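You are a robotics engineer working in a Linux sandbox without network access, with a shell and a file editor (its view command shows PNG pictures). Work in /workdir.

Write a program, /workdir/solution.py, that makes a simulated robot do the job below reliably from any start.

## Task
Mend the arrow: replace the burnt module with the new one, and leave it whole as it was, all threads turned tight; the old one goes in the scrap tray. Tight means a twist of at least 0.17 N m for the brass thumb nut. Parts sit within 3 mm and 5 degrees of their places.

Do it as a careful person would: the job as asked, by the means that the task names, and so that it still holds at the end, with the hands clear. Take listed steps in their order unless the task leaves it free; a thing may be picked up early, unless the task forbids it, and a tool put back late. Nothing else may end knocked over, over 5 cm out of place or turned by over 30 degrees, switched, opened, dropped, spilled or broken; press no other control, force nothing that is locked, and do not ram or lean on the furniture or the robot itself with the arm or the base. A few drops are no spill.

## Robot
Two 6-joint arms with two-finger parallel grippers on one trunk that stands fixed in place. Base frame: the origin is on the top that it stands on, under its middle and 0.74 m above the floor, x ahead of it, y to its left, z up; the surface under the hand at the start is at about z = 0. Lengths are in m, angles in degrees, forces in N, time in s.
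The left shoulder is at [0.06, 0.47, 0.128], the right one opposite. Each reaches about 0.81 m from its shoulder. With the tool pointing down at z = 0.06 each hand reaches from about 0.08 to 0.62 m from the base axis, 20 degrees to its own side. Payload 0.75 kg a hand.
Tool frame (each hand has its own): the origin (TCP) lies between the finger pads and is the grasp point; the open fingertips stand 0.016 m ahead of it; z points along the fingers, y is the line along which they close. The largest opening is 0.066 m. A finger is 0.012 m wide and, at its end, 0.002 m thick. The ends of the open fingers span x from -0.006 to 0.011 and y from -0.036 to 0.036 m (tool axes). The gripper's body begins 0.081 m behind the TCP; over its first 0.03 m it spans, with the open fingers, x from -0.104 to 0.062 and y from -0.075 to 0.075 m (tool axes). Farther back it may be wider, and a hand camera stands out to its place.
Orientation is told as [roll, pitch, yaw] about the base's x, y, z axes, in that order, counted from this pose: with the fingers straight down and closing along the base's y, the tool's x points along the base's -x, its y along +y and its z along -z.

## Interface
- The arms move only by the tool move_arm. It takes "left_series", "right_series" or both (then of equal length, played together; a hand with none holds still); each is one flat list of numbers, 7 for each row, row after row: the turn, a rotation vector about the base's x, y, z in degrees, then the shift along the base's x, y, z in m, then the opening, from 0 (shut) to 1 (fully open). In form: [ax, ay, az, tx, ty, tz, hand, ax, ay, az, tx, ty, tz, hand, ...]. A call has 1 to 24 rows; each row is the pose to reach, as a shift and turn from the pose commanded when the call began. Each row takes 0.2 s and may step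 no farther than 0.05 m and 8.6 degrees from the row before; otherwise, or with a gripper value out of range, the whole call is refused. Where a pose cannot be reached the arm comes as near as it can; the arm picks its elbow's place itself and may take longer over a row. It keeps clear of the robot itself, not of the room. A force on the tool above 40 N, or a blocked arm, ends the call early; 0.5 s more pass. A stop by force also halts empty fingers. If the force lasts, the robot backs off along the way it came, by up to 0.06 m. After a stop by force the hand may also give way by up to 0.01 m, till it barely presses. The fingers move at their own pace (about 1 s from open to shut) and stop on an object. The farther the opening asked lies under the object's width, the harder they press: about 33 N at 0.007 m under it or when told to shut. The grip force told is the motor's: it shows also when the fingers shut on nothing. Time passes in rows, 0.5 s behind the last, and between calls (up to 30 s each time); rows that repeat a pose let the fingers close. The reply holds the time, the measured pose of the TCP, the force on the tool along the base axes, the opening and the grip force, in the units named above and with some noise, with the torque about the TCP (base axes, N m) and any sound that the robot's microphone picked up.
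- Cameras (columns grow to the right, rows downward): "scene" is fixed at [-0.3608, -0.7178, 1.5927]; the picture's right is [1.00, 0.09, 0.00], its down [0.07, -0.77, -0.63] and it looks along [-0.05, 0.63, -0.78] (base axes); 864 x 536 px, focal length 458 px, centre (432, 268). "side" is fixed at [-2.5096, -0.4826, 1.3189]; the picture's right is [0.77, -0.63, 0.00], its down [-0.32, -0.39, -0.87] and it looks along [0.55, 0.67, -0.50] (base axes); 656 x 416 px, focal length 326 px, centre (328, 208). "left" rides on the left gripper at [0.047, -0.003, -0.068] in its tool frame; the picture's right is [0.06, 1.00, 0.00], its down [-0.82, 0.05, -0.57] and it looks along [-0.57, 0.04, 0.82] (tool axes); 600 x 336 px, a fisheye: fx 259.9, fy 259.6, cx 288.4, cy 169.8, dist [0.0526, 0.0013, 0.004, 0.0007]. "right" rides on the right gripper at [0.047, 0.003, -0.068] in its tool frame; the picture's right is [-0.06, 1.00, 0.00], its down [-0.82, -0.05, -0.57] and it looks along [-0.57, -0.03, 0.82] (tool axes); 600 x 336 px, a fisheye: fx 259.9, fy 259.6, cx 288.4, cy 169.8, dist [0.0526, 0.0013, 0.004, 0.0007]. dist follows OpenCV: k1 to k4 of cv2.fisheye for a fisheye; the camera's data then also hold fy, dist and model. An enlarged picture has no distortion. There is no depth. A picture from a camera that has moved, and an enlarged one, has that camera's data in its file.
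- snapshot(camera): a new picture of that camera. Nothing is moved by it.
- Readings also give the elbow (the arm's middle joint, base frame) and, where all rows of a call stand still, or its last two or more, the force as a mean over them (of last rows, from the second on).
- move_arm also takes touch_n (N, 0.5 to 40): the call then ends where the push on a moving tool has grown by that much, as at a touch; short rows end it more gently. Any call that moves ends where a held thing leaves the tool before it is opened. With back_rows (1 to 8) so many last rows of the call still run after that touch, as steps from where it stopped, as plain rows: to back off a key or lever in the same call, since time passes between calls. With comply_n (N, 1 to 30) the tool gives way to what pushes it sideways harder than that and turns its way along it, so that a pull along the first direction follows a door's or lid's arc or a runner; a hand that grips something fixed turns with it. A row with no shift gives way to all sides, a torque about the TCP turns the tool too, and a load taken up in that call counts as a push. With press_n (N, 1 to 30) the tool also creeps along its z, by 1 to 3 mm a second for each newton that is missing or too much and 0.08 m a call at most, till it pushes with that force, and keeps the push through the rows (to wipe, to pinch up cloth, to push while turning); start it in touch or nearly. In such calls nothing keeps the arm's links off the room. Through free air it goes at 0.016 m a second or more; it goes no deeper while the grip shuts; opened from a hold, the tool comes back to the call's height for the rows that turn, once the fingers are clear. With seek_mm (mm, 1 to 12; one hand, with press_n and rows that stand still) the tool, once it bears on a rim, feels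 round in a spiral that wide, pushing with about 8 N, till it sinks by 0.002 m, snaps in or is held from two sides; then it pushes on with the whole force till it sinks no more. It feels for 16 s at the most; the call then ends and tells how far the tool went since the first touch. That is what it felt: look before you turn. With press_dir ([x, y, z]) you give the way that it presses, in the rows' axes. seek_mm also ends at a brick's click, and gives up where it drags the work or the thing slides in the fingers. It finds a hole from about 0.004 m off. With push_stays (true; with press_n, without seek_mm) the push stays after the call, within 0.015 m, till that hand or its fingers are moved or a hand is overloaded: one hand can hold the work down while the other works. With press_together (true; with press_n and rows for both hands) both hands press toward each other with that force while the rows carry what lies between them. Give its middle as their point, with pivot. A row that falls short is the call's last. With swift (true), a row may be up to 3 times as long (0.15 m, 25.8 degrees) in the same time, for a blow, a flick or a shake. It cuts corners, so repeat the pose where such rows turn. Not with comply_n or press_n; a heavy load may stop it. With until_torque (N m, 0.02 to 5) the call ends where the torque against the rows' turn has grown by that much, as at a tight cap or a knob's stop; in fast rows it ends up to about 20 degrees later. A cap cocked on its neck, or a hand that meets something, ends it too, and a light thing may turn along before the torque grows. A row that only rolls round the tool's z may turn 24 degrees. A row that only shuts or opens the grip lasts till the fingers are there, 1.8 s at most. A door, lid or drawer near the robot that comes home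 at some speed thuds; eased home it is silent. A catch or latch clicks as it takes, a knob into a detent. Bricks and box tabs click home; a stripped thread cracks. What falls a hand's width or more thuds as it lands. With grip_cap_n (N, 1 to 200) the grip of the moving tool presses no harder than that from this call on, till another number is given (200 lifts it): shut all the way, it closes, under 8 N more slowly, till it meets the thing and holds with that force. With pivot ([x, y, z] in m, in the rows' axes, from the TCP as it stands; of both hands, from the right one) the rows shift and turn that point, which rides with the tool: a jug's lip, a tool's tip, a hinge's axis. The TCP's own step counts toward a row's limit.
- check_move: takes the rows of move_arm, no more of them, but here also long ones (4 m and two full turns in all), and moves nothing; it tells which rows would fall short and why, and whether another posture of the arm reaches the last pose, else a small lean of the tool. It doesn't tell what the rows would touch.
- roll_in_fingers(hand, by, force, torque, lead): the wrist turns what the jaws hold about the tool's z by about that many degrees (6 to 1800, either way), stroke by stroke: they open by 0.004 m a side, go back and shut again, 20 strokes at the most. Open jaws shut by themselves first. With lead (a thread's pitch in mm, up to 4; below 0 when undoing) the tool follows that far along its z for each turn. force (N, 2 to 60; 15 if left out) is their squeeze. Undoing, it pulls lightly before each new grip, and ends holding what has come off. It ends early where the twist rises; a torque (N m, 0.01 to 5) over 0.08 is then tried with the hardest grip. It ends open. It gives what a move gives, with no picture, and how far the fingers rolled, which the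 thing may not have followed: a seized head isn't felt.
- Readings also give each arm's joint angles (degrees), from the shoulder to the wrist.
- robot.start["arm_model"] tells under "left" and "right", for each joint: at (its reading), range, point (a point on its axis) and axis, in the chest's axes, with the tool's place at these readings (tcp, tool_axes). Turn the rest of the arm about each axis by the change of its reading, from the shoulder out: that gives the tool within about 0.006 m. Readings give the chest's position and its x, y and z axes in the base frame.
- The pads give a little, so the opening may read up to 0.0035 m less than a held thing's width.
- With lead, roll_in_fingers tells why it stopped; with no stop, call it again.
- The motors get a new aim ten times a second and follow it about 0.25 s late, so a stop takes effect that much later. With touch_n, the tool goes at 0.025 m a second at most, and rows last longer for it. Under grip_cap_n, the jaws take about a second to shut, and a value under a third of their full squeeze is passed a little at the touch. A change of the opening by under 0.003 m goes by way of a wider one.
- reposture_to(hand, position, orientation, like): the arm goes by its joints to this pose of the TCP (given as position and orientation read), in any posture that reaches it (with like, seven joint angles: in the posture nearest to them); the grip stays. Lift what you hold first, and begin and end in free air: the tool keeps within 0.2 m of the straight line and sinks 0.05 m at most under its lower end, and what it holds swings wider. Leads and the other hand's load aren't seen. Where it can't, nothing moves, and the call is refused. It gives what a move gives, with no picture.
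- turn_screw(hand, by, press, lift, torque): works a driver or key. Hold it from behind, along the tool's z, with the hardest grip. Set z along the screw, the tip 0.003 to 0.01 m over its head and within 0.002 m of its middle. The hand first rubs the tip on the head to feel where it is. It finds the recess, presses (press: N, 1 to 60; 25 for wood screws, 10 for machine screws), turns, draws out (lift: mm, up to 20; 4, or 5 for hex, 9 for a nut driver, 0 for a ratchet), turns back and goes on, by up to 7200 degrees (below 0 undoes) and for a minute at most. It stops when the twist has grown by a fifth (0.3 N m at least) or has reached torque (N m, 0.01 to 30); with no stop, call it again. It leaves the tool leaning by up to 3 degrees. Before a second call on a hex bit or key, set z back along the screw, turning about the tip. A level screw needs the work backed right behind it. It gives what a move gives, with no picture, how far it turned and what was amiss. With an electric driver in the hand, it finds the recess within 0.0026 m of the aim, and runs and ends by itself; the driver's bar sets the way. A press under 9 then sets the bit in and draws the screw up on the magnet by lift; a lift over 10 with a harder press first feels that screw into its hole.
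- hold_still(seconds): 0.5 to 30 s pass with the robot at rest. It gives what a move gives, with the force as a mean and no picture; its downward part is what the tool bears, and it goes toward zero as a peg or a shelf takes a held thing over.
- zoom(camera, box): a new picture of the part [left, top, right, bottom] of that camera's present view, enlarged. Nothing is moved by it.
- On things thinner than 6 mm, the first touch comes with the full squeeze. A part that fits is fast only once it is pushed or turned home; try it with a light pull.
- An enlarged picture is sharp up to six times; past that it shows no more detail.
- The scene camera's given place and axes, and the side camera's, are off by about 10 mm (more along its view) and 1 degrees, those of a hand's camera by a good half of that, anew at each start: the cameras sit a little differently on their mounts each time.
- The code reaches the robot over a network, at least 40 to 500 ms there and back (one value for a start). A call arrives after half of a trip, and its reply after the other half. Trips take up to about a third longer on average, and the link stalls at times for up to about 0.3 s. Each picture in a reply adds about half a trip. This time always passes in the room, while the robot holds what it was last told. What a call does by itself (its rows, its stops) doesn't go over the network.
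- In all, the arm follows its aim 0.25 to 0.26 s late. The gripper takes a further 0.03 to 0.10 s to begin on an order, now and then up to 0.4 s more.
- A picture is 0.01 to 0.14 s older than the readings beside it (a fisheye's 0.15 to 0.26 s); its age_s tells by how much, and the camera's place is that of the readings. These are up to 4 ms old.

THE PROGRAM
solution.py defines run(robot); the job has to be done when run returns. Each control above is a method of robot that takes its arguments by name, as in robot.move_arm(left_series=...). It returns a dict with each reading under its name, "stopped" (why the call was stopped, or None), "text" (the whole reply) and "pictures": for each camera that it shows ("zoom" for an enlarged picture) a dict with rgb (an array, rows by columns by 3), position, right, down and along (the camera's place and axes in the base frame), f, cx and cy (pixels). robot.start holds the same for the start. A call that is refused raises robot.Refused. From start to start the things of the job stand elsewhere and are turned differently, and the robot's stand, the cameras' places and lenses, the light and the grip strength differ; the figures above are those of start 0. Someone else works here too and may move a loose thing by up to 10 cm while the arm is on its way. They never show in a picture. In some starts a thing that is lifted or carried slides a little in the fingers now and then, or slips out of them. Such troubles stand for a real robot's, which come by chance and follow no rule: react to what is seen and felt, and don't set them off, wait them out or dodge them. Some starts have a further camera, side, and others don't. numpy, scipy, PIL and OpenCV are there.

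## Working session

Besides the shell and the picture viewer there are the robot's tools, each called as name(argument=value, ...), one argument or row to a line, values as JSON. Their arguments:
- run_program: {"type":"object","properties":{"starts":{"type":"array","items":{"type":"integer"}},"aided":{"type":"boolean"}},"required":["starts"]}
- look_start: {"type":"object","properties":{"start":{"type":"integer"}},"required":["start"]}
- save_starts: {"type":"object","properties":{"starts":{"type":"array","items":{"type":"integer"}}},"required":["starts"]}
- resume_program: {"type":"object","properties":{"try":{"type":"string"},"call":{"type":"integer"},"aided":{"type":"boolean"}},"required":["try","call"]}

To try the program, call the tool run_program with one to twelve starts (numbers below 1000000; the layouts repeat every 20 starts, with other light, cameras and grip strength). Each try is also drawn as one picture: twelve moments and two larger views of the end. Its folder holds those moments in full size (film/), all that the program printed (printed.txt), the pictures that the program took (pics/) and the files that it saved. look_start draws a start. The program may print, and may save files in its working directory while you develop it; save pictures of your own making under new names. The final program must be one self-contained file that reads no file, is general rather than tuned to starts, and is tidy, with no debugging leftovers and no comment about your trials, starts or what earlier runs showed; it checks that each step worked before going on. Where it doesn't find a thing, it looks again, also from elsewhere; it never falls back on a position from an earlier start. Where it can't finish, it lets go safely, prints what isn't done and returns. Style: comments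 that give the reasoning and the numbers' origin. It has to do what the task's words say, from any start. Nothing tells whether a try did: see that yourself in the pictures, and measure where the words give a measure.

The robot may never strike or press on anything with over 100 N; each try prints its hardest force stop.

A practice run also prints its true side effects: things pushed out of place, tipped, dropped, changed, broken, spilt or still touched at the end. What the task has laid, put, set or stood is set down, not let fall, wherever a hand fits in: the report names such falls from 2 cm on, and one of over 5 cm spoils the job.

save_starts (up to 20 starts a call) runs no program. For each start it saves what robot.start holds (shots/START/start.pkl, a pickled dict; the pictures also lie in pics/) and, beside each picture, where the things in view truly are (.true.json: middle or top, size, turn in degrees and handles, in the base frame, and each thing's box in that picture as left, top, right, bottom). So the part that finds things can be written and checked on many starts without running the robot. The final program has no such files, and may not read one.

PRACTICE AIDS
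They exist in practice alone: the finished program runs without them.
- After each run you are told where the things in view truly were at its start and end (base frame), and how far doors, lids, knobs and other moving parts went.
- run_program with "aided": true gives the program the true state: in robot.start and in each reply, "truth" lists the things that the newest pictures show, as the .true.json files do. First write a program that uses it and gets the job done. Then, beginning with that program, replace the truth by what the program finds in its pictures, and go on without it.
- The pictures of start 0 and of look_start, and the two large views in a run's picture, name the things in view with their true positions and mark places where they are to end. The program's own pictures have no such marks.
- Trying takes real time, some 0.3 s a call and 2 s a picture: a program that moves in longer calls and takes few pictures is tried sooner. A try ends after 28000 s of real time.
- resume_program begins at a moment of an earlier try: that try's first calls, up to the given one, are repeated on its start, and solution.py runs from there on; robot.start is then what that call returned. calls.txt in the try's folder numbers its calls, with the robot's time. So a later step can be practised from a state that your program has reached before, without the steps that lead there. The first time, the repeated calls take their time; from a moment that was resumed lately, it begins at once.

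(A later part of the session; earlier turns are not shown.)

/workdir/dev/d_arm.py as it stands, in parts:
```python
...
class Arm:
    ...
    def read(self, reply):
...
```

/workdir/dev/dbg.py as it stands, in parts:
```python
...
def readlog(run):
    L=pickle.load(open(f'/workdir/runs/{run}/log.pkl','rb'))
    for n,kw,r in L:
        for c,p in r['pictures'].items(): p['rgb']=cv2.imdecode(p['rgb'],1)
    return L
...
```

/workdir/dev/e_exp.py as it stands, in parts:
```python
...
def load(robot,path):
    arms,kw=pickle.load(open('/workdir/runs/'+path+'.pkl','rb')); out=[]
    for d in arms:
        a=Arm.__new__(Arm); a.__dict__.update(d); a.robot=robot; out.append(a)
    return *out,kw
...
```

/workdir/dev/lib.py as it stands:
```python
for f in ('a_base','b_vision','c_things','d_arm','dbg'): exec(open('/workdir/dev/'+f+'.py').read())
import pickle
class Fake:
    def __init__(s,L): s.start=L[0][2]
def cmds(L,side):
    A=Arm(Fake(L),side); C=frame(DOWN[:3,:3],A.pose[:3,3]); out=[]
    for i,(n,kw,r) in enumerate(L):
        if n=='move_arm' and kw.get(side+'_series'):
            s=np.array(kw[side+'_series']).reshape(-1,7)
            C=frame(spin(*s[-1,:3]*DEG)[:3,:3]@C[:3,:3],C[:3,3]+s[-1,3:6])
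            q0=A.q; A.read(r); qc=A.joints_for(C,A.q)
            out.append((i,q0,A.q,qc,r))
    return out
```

```bash
cd /workdir/dev; cat dbg.py | head -95; cat > t50.py <<'E'
exec(open('/workdir/dev/lib.py').read())
L=readlog('033_start2')
for i in range(204,226):
    n,kw,r=L[i]
    print(i,n,{k:(len(v)//7 if 'series' in k else v) for k,v in kw.items()},'t',r.get('clock'),'L',r.get('left_position'),r.get('left_wrist_force'),'R',r.get('right_position'),r.get('right_wrist_force'))
print(L[213][2]['text'])
print(np.array(L[213][1]['left_series']).reshape(-1,7))
print(np.array(L[213][1]['right_series']).reshape(-1,7))
E
python3 t50.py
```

```text
import pickle, cv2, numpy as np
np.set_printoptions(suppress=True,linewidth=200,precision=2)
def save(n,img): cv2.imwrite('/workdir/pics/'+n+'.png',np.ascontiguousarray(img[...,::-1]))
def readlog(run):
    L=pickle.load(open(f'/workdir/runs/{run}/log.pkl','rb'))
    for n,kw,r in L:
        for c,p in r['pictures'].items(): p['rgb']=cv2.imdecode(p['rgb'],1)
    return L
def tile(ims,cols):
    h=max(i.shape[0] for i in ims); w=max(i.shape[1] for i in ims)
    o=np.zeros((h*((len(ims)+cols-1)//cols),w*min(cols,len(ims)),3),np.uint8)
    for k,i in enumerate(ims): o[k//cols*h:k//cols*h+i.shape[0],k%cols*w:k%cols*w+i.shape[1]]=i
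    return o
def overlay(view,pose,model,sc=1.0,img=None,text='',col=(255,0,255),hidden_by=()):
    if img is None:
        img=np.clip(view.rgb*210,0,255).astype(np.uint8); img[view.masked,2]=90
        img=cv2.resize(img,None,fx=sc,fy=sc,interpolation=cv2.INTER_CUBIC)
    if model is not None:
        rows=model(apply(inverse(pose),view.pose[:3,3])); P=apply(pose,rows[:,:3]); uv=view.pixels(P); ok=view.shows(uv)
        for box in hidden_by: ok&=~behind_box(view.pose[:3,3],P,*box,margin=.0015)
        if ok.any():
            rows=rows[ok]; uv=uv[ok]
            q,n,w=seek_edges(view,inverse(view.pose)@pose,rows,0.006*view.focal[0]); good=(abs(((q-uv)*n).sum(1))/view.focal[0]<.004)&(w>.2)
            for p,g in zip((uv+.5)*sc-.5,good): cv2.circle(img,tuple(np.round(p*16).astype(int)),14,(0,255,0) if g else col,-1,cv2.LINE_AA,4)
    if text: cv2.putText(img,text,(4,img.shape[0]-6),0,.45,(255,255,0),1,cv2.LINE_AA)
    return img
def bundle(items,make,p0,sig,reaches=(.03,.02,.012,.008,.006,.006),posesig=(.01,.01,.01,.1,.1,.1)):
    # items: [views, pose, hidden(pose)->boxes, tag]; make(p,tag)->model ; rows must keep their count for fixed eye
    from scipy.optimize import least_squares
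    names=list(p0); p=np.array([p0[k] for k in names],float); pp=p.copy(); sg=np.array([sig.get(k,5.) if isinstance(sig,dict) else sig for k in names])
    D=lambda p:dict(zip(names,p))
    for ang in reaches:
        F=[]
        for k,(views,pose,hid,tag) in enumerate(items):
            for v in views:
                eye=apply(inverse(pose),v.pose[:3,3]); rows=make(D(p),tag)(eye); P=apply(pose,rows[:,:3]); keep=v.shows(v.pixels(P))
                for box in hid(pose): keep&=~behind_box(v.pose[:3,3],P,*box,margin=.001)
                if not keep.any(): continue
                spot,nrm,w=seek_edges(v,inverse(v.pose)@pose,rows[keep],ang*v.focal[0])
                G=[]
                for j in range(len(p)):
                    r2=make(D(p+np.eye(len(p))[j]*1e-3),tag)(eye)
                    G.append((r2[keep,:3]-rows[keep,:3])/1e-3 if len(r2)==len(rows) and abs(r2[:,:3]-rows[:,:3]).max()<1e-4 else np.zeros((keep.sum(),3)))
                F.append((k,v,rows[keep,:3],np.array(G),spot,nrm,w))
        n=len(p); x=np.zeros(n+6*len(items))
        def res(f,dp,six):
            k,v,P,G,spot,nrm,w=f
            return ((v.pixels(apply(items[k][1]@nudge(six),P+np.einsum('j,jni->ni',dp,G)))-spot)*nrm).sum(1)/v.focal[0]
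        Js=[];rs=[]
        for f in F:
            r0=res(f,np.zeros(n),np.zeros(6)); J=np.zeros((len(r0),len(x)))
            for j in range(n): J[:,j]=(res(f,np.eye(n)[j]*1e-3,np.zeros(6))-r0)/1e-3
            for j in range(6): J[:,n+6*f[0]+j]=(res(f,np.zeros(n),np.eye(6)[j]*1e-6)-r0)/1e-6
            Js.append(J); rs.append(r0)
        J=np.vstack(Js); r0=np.concatenate(rs); w0=np.concatenate([f[-1] for f in F]); pr=np.r_[1/sg**2,np.tile(1/np.array(posesig)**2,len(items))]; x0=np.r_[p-pp,np.zeros(len(x)-n)]
        for it in range(8):
            r=r0+J@x; sc=max(.002,ang/(1+it*.5)); w=w0/(1+(r/sc)**2)**2/sc**2/5; H=J.T@(J*w[:,None])+np.diag(pr)
            x=x-np.linalg.solve(H,J.T@(w*r)+pr*(x+x0))
        p=p+x[:n]
        for k in range(len(items)): items[k][1]=items[k][1]@nudge(x[n+6*k:n+6*k+6])
    r=r0+J@x; print('share',((abs(r)<.004)&(w0>.2)).mean(),'rms',np.sqrt(np.median(r[w0>.2]**2))*1.48)
    s=np.sqrt(np.diag(np.linalg.inv(H)))[:n]; print('  '.join(f'{k}={v:.2f}±{e:.2f}' for k,v,e in zip(names,p,s)))
    return D(p)
def views_of(run,arms,kinds=('snapshot',),first=0):
    out=[]
    for c,(n,k,r) in enumerate(readlog(run)):
        if n=='move_arm':
            for A in arms: A.read(r)
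        if n in kinds and k['camera'] in('left','right') and c>=first:
            A=arms[k['camera']=='right']; v=View(r['pictures']['zoom' if n=='zoom' else A.side],getattr(A,'white',np.array([212.,210,184]))); v.pose=A.pose@A.mount; v.q=A.q; v.side=A.side; v.call=c; v.opening=A.opening; v.tool=A.pose; v.truth=r.get('truth'); mask_fingers(v,A.mount,A.opening); out.append(v)
    return out
def layouts():
    import json,glob; out=[]
    for s in range(20):
        T={}
        for f in glob.glob(f'/workdir/shots/{s}/pics/*.true.json'):
            d=json.load(open(f)); d=d if isinstance(d,list) else d.get('things',d)
            T.update({t['name']:flat(*t['centre'][:2],t['yaw']*DEG) for t in d if 'centre' in t})
        out.append(T)
    return out
class Start:
    def __init__(s,k): s.start=pickle.load(open(f'/workdir/shots/{k}/start.pkl','rb'))
def fitview(L,f):
    n,k,r=L[f['call']]; v=View(r['pictures']['zoom' if n=='zoom' else f['side']],f['white']); v.pose=f['pose']; v.doubt=f['doubt']; mask_fingers(v,f['mount'],f['opening']); return v
def thing_of(f):
    t={t.name:t for t in (Board(Hood(Board.HOOD if f.get('hooded',True) else None)),Tray(),NewModule(),Nut(),Hood(),BurntModule())}[f['thing']]; t.__dict__.update(f.get('attrs',{})); return t
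def crop_overlay(v,pose,thing,sc=4,half=None,text='',hidden_by=()):
    img=overlay(v,pose,thing.model,sc,hidden_by=hidden_by)
    rows=thing.model(apply(inverse(pose),v.pose[:3,3])); uv=v.pixels(apply(pose,rows[:,:3])); c=(uv.min(0)+uv.max(0))/2; h=half or int((uv.max(0)-uv.min(0)).max()/2*1.25+6)
    img=cv2.copyMakeBorder(img,2000,2000,2000,2000,0); x,y=(np.clip(c,0,600)*sc+2000).astype(int); h=min(int(h*sc),1500)
    img=cv2.resize(img[y-h:y+h,x-h:x+h],(440,440),interpolation=cv2.INTER_AREA); cv2.putText(img,text,(4,432),0,.5,(255,255,0),1,cv2.LINE_AA); return img
204 move_arm {'right_series': 2} t 422.1 L [0.256, 0.4595, 0.2229] [-2.9, -1.4, -1.8] R [0.2047, 0.0483, 0.0331] [0.4, -5.3, 1.5]
205 move_arm {'right_series': 2} t 423.2 L [0.256, 0.4595, 0.223] [-2.3, -0.5, -1.8] R [0.2035, 0.0496, 0.0331] [-0.9, -1.8, 2.1]
206 move_arm {'right_series': 6} t 425.1 L [0.2561, 0.4596, 0.2231] [-1.5, 0.0, -1.5] R [0.2028, 0.0512, 0.0303] [-0.2, -2.3, 6.5]
207 move_arm {'right_series': 4} t 426.7 L [0.2562, 0.4596, 0.2232] [-2.4, -0.8, -1.7] R [0.2026, 0.0512, 0.0299] [-2.6, -1.5, 21.8]
208 move_arm {'left_series': 24, 'right_series': 24} t 432.5 L [0.269, 0.2557, 0.133] [-6.0, 5.4, -1.3] R [0.2026, 0.0513, 0.0299] [-3.2, -2.7, 20.8]
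209 move_arm {'left_series': 23, 'right_series': 23} t 437.8 L [0.279, 0.086, 0.055] [-6.7, 10.0, -0.4] R [0.2027, 0.0513, 0.0299] [-3.8, -2.3, 20.4]
210 snapshot {'camera': 'left'} t None L None None R None None
211 move_arm {'left_series': 4, 'right_series': 4} t 439.9 L [0.2804, 0.0802, 0.0558] [-5.0, 7.4, 0.5] R [0.2027, 0.0513, 0.0298] [-2.2, -2.8, 19.7]
212 snapshot {'camera': 'left'} t None L None None R None None
213 move_arm {'left_series': 8, 'right_series': 8} t 443.2 L [0.2801, 0.0799, 0.04] [1.1, -0.2, 0.3] R [0.2052, 0.0519, 0.0305] [0.1, 2.2, 4.0]
214 move_arm {'left_series': 3, 'right_series': 3} t 444.5 L [0.2816, 0.0779, 0.0391] [0.8, -1.2, -1.4] R [0.2052, 0.0519, 0.0305] [-0.2, 2.2, 3.0]
215 move_arm {'right_series': 3} t 445.8 L [0.2816, 0.0779, 0.0392] [0.5, -1.9, -0.9] R [0.2063, 0.0596, 0.0435] [0.2, 0.2, -4.4]
216 move_arm {'right_series': 8} t 448.1 L [0.2817, 0.0778, 0.0393] [1.5, -1.5, -0.9] R [0.194, 0.0578, 0.0892] [1.3, 6.8, -3.9]
217 move_arm {'right_series': 24} t 454.8 L [0.2818, 0.0779, 0.0394] [1.1, -1.4, -0.6] R [0.1941, -0.0708, 0.101] [-2.2, -7.5, 0.1]
218 move_arm {'right_series': 24} t 460.3 L [0.2819, 0.0778, 0.0397] [0.9, -1.0, -0.1] R [0.2654, -0.4311, 0.2433] [0.1, 1.1, -1.7]
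219 move_arm {'right_series': 1} t 461.2 L [0.2819, 0.0778, 0.0398] [1.2, -1.2, -0.5] R [0.2654, -0.4311, 0.2434] [1.0, 1.3, -2.4]
220 move_arm {'left_series': 10} t 463.9 L [0.282, 0.0775, 0.0708] [0.4, -0.1, -4.5] R [0.2656, -0.4312, 0.2438] [1.3, 1.4, -1.8]
221 snapshot {'camera': 'left'} t None L None None R None None
222 move_arm {'left_series': 24} t 470.7 L [0.2687, 0.2837, 0.1621] [6.4, -5.1, -0.4] R [0.2656, -0.4316, 0.2446] [2.3, 0.7, -0.7]
223 move_arm {'left_series': 23} t 476.1 L [0.2529, 0.454, 0.2283] [4.9, -1.8, 1.8] R [0.2657, -0.4317, 0.245] [1.3, 0.5, -0.5]
224 move_arm {'right_series': 24} t 481.8 L [0.2524, 0.4543, 0.2279] [4.1, -1.2, 1.2] R [0.2076, 0.0144, 0.0719] [-0.8, -8.7, 0.6]
225 move_arm {'right_series': 4} t 483.3 L [0.2523, 0.4544, 0.2277] [3.7, -1.3, 0.6] R [0.206, 0.0401, 0.0619] [-1.4, -8.5, 1.2]
clock: 443.2
left_position: [0.2801, 0.0799, 0.04]
left_orientation: [-2.0, -31.3, 163.7]
left_wrist_force: [1.1, -0.2, 0.3]
left_mean force: [1.64, -1.33, 2.9]
left_wrist_torque: [0.07, -0.06, 0.06]
left_opening: 0.044
left_finger_force: 0.0
left_joint angles: [53.3, 42.7, 0.0, 66.2, 16.7, 97.7, -145.3]
left_elbow: [0.208, 0.2721, 0.3081]
right_position: [0.2052, 0.0519, 0.0305]
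right_orientation: [-34.9, -2.1, 123.9]
right_wrist_force: [0.1, 2.2, 4.0]
right_mean force: [-2.71, -3.21, 19.37]
right_wrist_torque: [-0.14, -0.05, 0.0]
right_opening: 0.0003
right_finger_force: 0.1
right_joint angles: [83.3, 30.5, 0.0, 92.2, -41.1, 39.2, -11.7]
right_elbow: [0.084, -0.268, 0.3559]
left joints allow a turn about the tool's z of: [30.0, -320.0]
right joints allow a turn about the tool's z of: [180.0, -160.0]
chest position: [-0.0001, -0.0002, 0.1278]
chest axes: [[1.0, 0.0, 0.0], [0.0, 1.0, 0.0], [0.0, 0.0, 1.0]]
stops so far: 1, the hardest at 40 N
stopped in row 8 (right hand): the force on the tool passed its limit at 40 N (the readings are from after the stop); the commanded pose is now the measured one
[[ 0.32  0.19 -0.01 -0.    0.   -0.    0.67]
 [ 0.28  0.12 -0.03 -0.    0.   -0.01  0.67]
 [ 0.24  0.05 -0.06 -0.    0.   -0.01  0.67]
 [ 0.2  -0.03 -0.09 -0.    0.   -0.01  0.67]
 [ 0.16 -0.1  -0.12 -0.    0.   -0.02  0.67]
 [ 0.11 -0.18 -0.16 -0.    0.   -0.02  0.67]
 [ 0.11 -0.18 -0.16 -0.    0.   -0.02  0.67]
 [ 0.11 -0.18 -0.16 -0.    0.   -0.02  0.67]]
[[0. 0. 0. 0. 0. 0. 0.]
 [0. 0. 0. 0. 0. 0. 0.]
 [0. 0. 0. 0. 0. 0. 0.]
 [0. 0. 0. 0. 0. 0. 0.]
 [0. 0. 0. 0. 0. 0. 0.]
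 [0. 0. 0. 0. 0. 0. 0.]
 [0. 0. 0. 0. 0. 0. 0.]
 [0. 0. 0. 0. 0. 0. 0.]]
```

View /workdir/runs/033_start2/film.png

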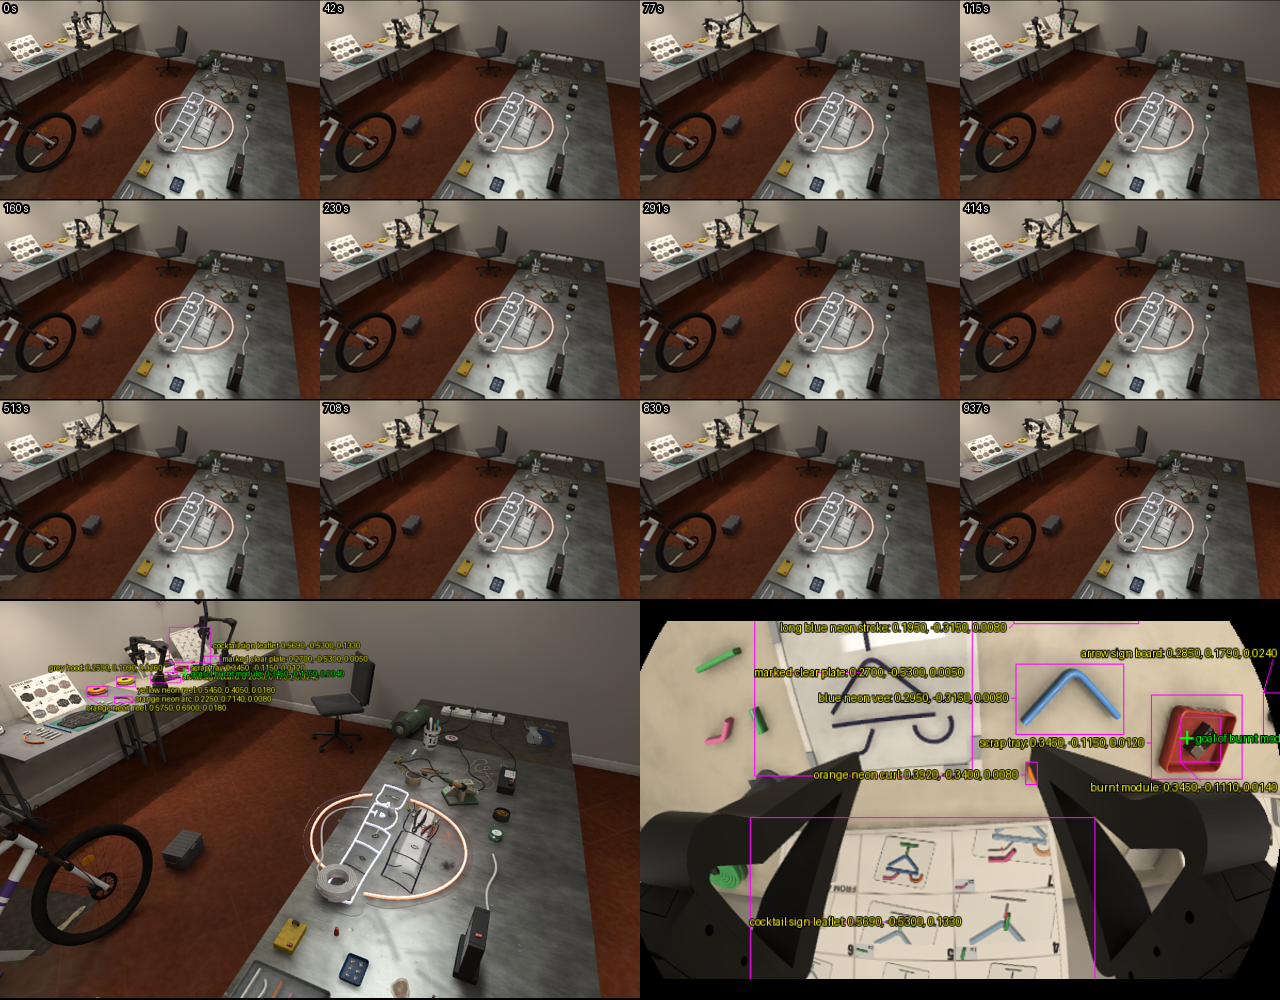

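```bash
cd /workdir/dev; cat > t51.py <<'E'
import pickle,glob,numpy as np
np.set_printoptions(suppress=True,linewidth=200,precision=2)
for f in sorted(glob.glob('/workdir/runs/*/log.pkl')):
    try: L=pickle.load(open(f,'rb'))
    except Exception as e: print(f,e); continue
    for i,e in enumerate(L):
        n,kw,r=e[:3]
        if r.get('stopped') and 'limit' in r['stopped'] and 'force' in r['stopped']:
            print(f.split('/')[3],i,n,{k:(len(v)//7 if 'series' in k else v) for k,v in kw.items()},r['stopped'][:90])
            for j in range(max(0,i-4),i+1):
                q=L[j][2]
                if 'left_wrist_force' in q: print('     ',j,'L',q['left_wrist_force'],q.get('left_mean force'),'R',q['right_wrist_force'],q.get('right_mean force'),q['right_position'])
E
python3 t51.py
```

```text
018_start16 6 move_arm {'right_series': 24} stopped in row 3 (right hand): the force on the tool passed its limit at 40 N (the reading
      3 L [0.6, 0.6, -4.0] [0.0, -0.68, -5.34] R [-0.1, -0.4, 0.1] [0.55, 0.04, 0.83] [0.2623, 0.0268, 0.0315]
      4 L [2.5, -1.1, -4.8] None R [-0.5, 1.5, -3.8] None [0.28, 0.0641, 0.09]
      5 L [0.9, 3.9, 7.9] [0.8, 3.75, 8.08] R [0.0, 5.6, -18.5] [-0.28, 5.33, -18.6] [0.3013, 0.0875, 0.1463]
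      6 L [0.0, 0.2, -1.7] None R [-3.4, -7.7, -1.4] None [0.3011, 0.0743, 0.1419]
033_start2 213 move_arm {'left_series': 8, 'right_series': 8} stopped in row 8 (right hand): the force on the tool passed its limit at 40 N (the reading
      209 L [-6.7, 10.0, -0.4] [-7.23, 10.14, 0.08] R [-3.8, -2.3, 20.4] [-2.63, -2.93, 20.64] [0.2027, 0.0513, 0.0299]
      211 L [-5.0, 7.4, 0.5] [-6.91, 9.92, 0.11] R [-2.2, -2.8, 19.7] [-2.63, -2.89, 20.18] [0.2027, 0.0513, 0.0298]
      213 L [1.1, -0.2, 0.3] [1.64, -1.33, 2.9] R [0.1, 2.2, 4.0] [-2.71, -3.21, 19.37] [0.2052, 0.0519, 0.0305]
```

```bash
cd /workdir/runs; grep -v "fit#\|settle\|roll \|off_seat\|nut height\|GRIP thumb" 033_start15/printed.txt | cut -c1-200 | tail -75
```

```text
[41] travel right (260.0,-446.6,220.0,y0.0,t0.0) miss [-1.23 -0.6   5.06  0.28 -1.03 -0.25] q [  6. -31. 119.   4.  90.  10.] sag [ 0.15  0.02  1.2  -0.16 -1.79  0.47] 
[43] travel left (243.5,33.1,187.9,y88.7,t20.0) miss [-3.75  1.57 -7.48  1.02  0.16 -0.36] q [ 67.  10.  89.  -3.  66. 157.] sag [ 0.14 -0.3   0.07 -0.02 -1.55  0.5 ] 
[45] travel left (270.0,100.0,200.0,y90.0,t0.0) miss [ 0.66 -2.7  -0.44 -0.06 -0.44  0.35] q [ 60.  13.  78.  -3.  92. 151.] sag [-0.13 -0.65  0.49  0.34 -1.35 -0.13] 
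[47] travel left (270.0,230.0,200.0,y90.0,t0.0) miss [-1.19 -0.44  5.14 -0.43 -0.36 -0.3 ] q [ 49.  -8. 104.  -3.  88. 138.] sag [-0.33 -0.1   0.89  0.32 -1.73 -0.03] 
[49] travel left (270.0,360.0,200.0,y90.0,t0.0) miss [ 0.7   0.5   3.   -0.37 -0.4   0.02] q [ 27. -23. 118.  -2.  88. 117.] sag [-0.03  0.23  1.2   0.26 -1.85  0.27] 
[51] travel left (260.0,446.4,220.0,y0.0,t0.0) miss [-0.49 -0.14 -1.55 -0.21  0.22  0.13] q [  6. -30. 120.  -2.  94.   6.] sag [ 0.15  0.19  0.93  0.03 -1.74  0.31] 
[52] travel right (348.1,-123.6,110.0,y59.6,t0.0) miss [-2.48 -0.06 -9.96 -0.92  0.52 -0.04] q [50. 22. 85.  4. 74. -6.] sag [-0.08 -0.73  0.44  0.04 -1.31 -0.05] 
[53] FOUND scrap tray (348.3,-122.7,-1.1,y89.0,t0.0) back 0.404 
[54] travel right (260.0,-446.6,220.0,y0.0,t0.0) miss [ 0.72  0.3   6.06  0.27 -1.32  0.16] q [  6. -31. 119.   4.  90.  10.] sag [-0.03  0.02  1.09 -0.07 -1.37  0.16] 
[55] travel left (377.7,160.7,110.0,y60.1,t0.0) miss [-5.71  1.47 -9.82  1.19  0.94 -0.3 ] q [ 44.  20.  88.  -3.  78. 104.] sag [-0.15 -0.25  0.06  0.18 -1.51  0.14] 
[56] FOUND new module (377.3,160.5,0.7,y-3.9,t0.0) back 0.404 
[56] CHECKPOINT 0 survey [('arrow sig', [0.153, 0.023, 0.024], -92.0, 0), ('grey hood', [0.151, -0.052, 0.026], -92.0, 0), ('new modul', [0.369, 0.169, 0.01], -3.0, 0), ('brass thu', [0.126, -0.052, 0
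[56] ===== undo_nut
[58] travel left (130.4,-56.1,110.0,y59.8,t0.0) miss [-0.96 -1.3  -2.83  0.09  0.08 -0.21] q [ 82.  38.  56.  -3.  90. 142.] sag [-0.25 -0.71  0.33  0.11 -1.43  0.26] 
[59] FOUND thumb nut (129.8,-55.8,40.0,y-92.7,t0.1) back 0.404 
[60] travel left (129.8,-55.8,110.0,y59.6,t0.0) miss [ 1.17 -0.56 -2.51  0.24 -0.26 -0.12] q [ 82.  38.  56.  -3.  90. 141.] sag [-0.25 -1.14  0.61  0.4  -1.43  0.37] 
[61] FOUND thumb nut (130.2,-55.9,39.8,y-92.7,t0.2) back 0.404 
[61] stroke [-95. 145.] 
[63] travel left (130.1,-55.9,89.8,y-177.0,t0.1) miss [-0.76  0.32  1.62 -0.21  0.45  0.55] q [ 82.  38.  59.  -2.  87. -95.] sag [-0.15 -0.85  0.41 -0.08 -1.37 -0.02] 
[79]   press left 5 -> (128.7,-55.2,60.3,y-177.5,t0.7) F [ 0.8 -7.8 11.3] other [ 0.1  0.5 -0.2] 
[90]   press left 5 -> (129.4,-55.6,61.9,y-176.4,t0.9) F [ 0.9 -5.2 11.9] other [ 0.8  0.5 -0.4] 
[195]   held True [ -0.11  -0.1  -19.27] tilt 1.2 
[195]   over_seat [  -1.63    0.01    9.31    0.63    1.77 -120.28] 
[197] travel left (280.3,0.3,49.3,y62.9,t1.2) miss [ 0.45 -0.31  5.8  -0.77 -0.15  0.27] q [ 64.  37.  69.  -1.  78. 127.] sag [-0.09 -0.44  0.2  -0.02 -1.35  0.23] 
[198]   held True [  0.17  -0.04 -20.02] tilt 1.0 
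[200]   set_down 6.2 -> (282.0,0.8,19.7,y63.0,t1.0) F [ 3.4 -3.8  9.9] load (281.8,0.7,-0.3,y148.1,t0.3) 
[204] CHECKPOINT 1 undo_nut [('arrow sig', [0.153, 0.022, 0.024], -91.0, 0), ('grey hood', [0.152, -0.053, 0.026], -91.0, 0), ('new modul', [0.369, 0.169, 0.01], -3.0, 0), ('brass thu', [0.276, 0.007,
[204] ===== lift_hood
[205] plan hood 80 places -> left (0.0,0.0,28.0,y90.0,t0.1) 
[206] travel left (154.7,-58.0,75.6,y-1.7,t0.0) miss [-1.28 -0.66  3.38 -0.56 -0.   -0.11] q [80. 40. 59. -2. 85. 78.] sag [ 0.03 -0.4  -0.31  0.14 -0.89  0.18] 
[217] GRIP hood left 0.0471 (156.0,-59.0,42.1,y-2.1,t0.1) 
[219]   held True [ -0.3    0.18 -29.83] tilt 0.5 
[220] travel left (300.5,99.9,59.8,y-2.0,t0.5) miss [ 0.62  0.06  7.88 -0.9  -0.55  0.64] q [56. 21. 93. -2. 69. 55.] sag [ 0.01 -0.12  0.14 -0.08 -1.28  0.18] 
[221]   held True [ -0.25   0.15 -29.88] tilt 0.6 
[223]   set_down 5.8 -> (300.4,100.0,30.1,y-2.0,t0.6) F [ 1.6 -2.  11.6] load (299.9,99.9,0.2,y-91.7,t0.2) 
[227] CHECKPOINT 2 lift_hood [('arrow sig', [0.153, 0.022, 0.024], -91.0, 0), ('grey hood', [0.292, 0.107, 0.014], -91.0, 0), ('new modul', [0.369, 0.169, 0.01], -3.0, 0), ('brass thu', [0.276, 0.007,
[227] ===== scrap_module
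[229] travel left (170.5,-58.7,110.0,y-2.4,t0.0) miss [-1.41 -1.22 -1.46  0.18  0.09 -0.43] q [78. 41. 51. -2. 92. 75.] sag [-0.11 -0.84  0.39 -0.05 -1.37  0.49] 
[230] FOUND burnt module (170.8,-58.4,12.4,y-92.1,t0.4) back 0.404 
[230] plan_pull (-0.0,3.2,24.0,y90.0,t20.4) [ 0.   -0.35 -0.94] hold (108.0,-50.0,12.0,y-45.0,t35.0) [-0.41  0.41 -0.82] 
[231] travel left (260.0,446.4,220.0,y0.0,t0.0) miss [-1.04  0.46  6.34 -0.12 -1.17  0.2 ] q [  6. -31. 119.  -3.  94.   6.] sag [-0.03  0.16  0.43 -0.05 -1.73  0.36] 
[233] travel right (97.6,-95.4,70.0,y-136.9,t35.3) miss [-4.93 -4.81 -6.73 -1.85  0.29  1.43] q [ 99.   2. 128. -44.  39. -87.] sag [-0.06  0.07  0.23 -1.84 -1.34  2.22] 
[239]   set_down 6.1 -> (98.3,-94.8,27.2,y-137.2,t35.7) F [-3.7 -7.  15.2] load None 
[240]   press right 15 -> (98.2,-94.8,27.1,y-137.1,t35.9) F [-0.7 -0.7 22.3] other [ 1.7 -1.6 -0.5] 
[241] travel left (173.9,-58.6,65.6,y-1.7,t20.4) miss [ -0.86   1.3  -12.82   1.08   0.27   0.46] q [71. 49. 49. 16. 94. 68.] sag [ 0.02 -0.72  0.07  0.02 -1.07  0.06] 
[249] GRIP burnt module left 0.0228 (173.3,-58.5,36.2,y-2.1,t20.2) 
[250]   press left -2 -> (173.2,-58.6,36.0,y-2.1,t20.2) F [ 3.1 -8.1 -4.9] other [-0.1 -2.2 22.7] 
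[251]   HEARD pop
[251]   press left -4 -> (173.0,-59.1,37.4,y-2.1,t20.3) F [ 3.3 -9.4 -3.7] other [ 0.8 -1.7 22.1] 
[252]   press left -6 -> (172.8,-61.2,43.9,y-2.3,t20.3) F [ 2.9 -7.2 -3.5] other [-0.3 -0.9 21.8] 
[255]   held True [  5.25  -0.05 -23.58] tilt 19.4 
[259] travel right (260.0,-446.6,220.0,y0.0,t0.0) miss [ 4.33 -6.8  -0.36 -2.17  0.   -2.12] q [  6. -29. 119.   2.  90.  12.] sag [-0.06  0.38  0.62 -0.03 -1.23  0.31] 
Trying again: the left hand has no clear way to [0.348, -0.12, 0.073].
Trying again: the left hand has no clear way to [0.348, -0.12, 0.073].
Trying again: the left hand has no clear way to [0.348, -0.12, 0.073].
Trying again: the left hand has no clear way to [0.348, -0.12, 0.073].
Trying again: the left hand has no clear way to [0.348, -0.12, 0.073].
Trying again: the left hand has no clear way to [0.348, -0.12, 0.073].
Trying again: the left hand has no clear way to [0.348, -0.12, 0.073].
Trying again: the left hand has no clear way to [0.348, -0.12, 0.073].
Traceback (most recent call last):
  File "solution.py", line 1854, in g
    try: f(job)
         ~^^^^^
  File "solution.py", line 1693, in scrap_module
    self.bring(self.burnt, self.tray_places, put, self.arms)
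    ~~~~~~~~~~^^^^^^^^^^^^^^^^^^^^^^^^^^^^^^^^^^^^^^^^^^^^^^
  File "solution.py", line 1441, in bring
    raise Trouble(f'the {thing.name} would not go into its place')
<run_path>.Trouble: the burnt module would not go into its place
[261] travel left (242.0,182.0,54.0,y42.9,t19.4) miss [ 2.42  0.57  9.24 -0.58 -1.1   0.27] q [ 46.   5. 120.  20.  60.  76.] sag [ 0.07  0.45 -0.01  0.58 -1.23 -0.56] 
[262]   held True [  5.33   0.01 -23.21] tilt 19.3 
[264]   set_down 5.8 -> (241.7,181.2,24.3,y42.6,t19.4) F [ 1.5  2.  13.6] load (239.8,179.3,0.7,y-47.0,t0.3) 
[269] travel left (260.0,446.4,220.0,y0.0,t0.0) miss [ 2.61 -2.33  3.9  -0.41 -0.27 -0.18] q [  6. -30. 119.  -2.  94.   6.] sag [-0.15  0.01  1.01  0.02 -1.8  -0.14] 
Stopped: the burnt module would not go into its place. Not done: putting the burnt module in the scrap tray; fitting the new module; putting the hood back; tightening the thumb nut; clearing the hands
```

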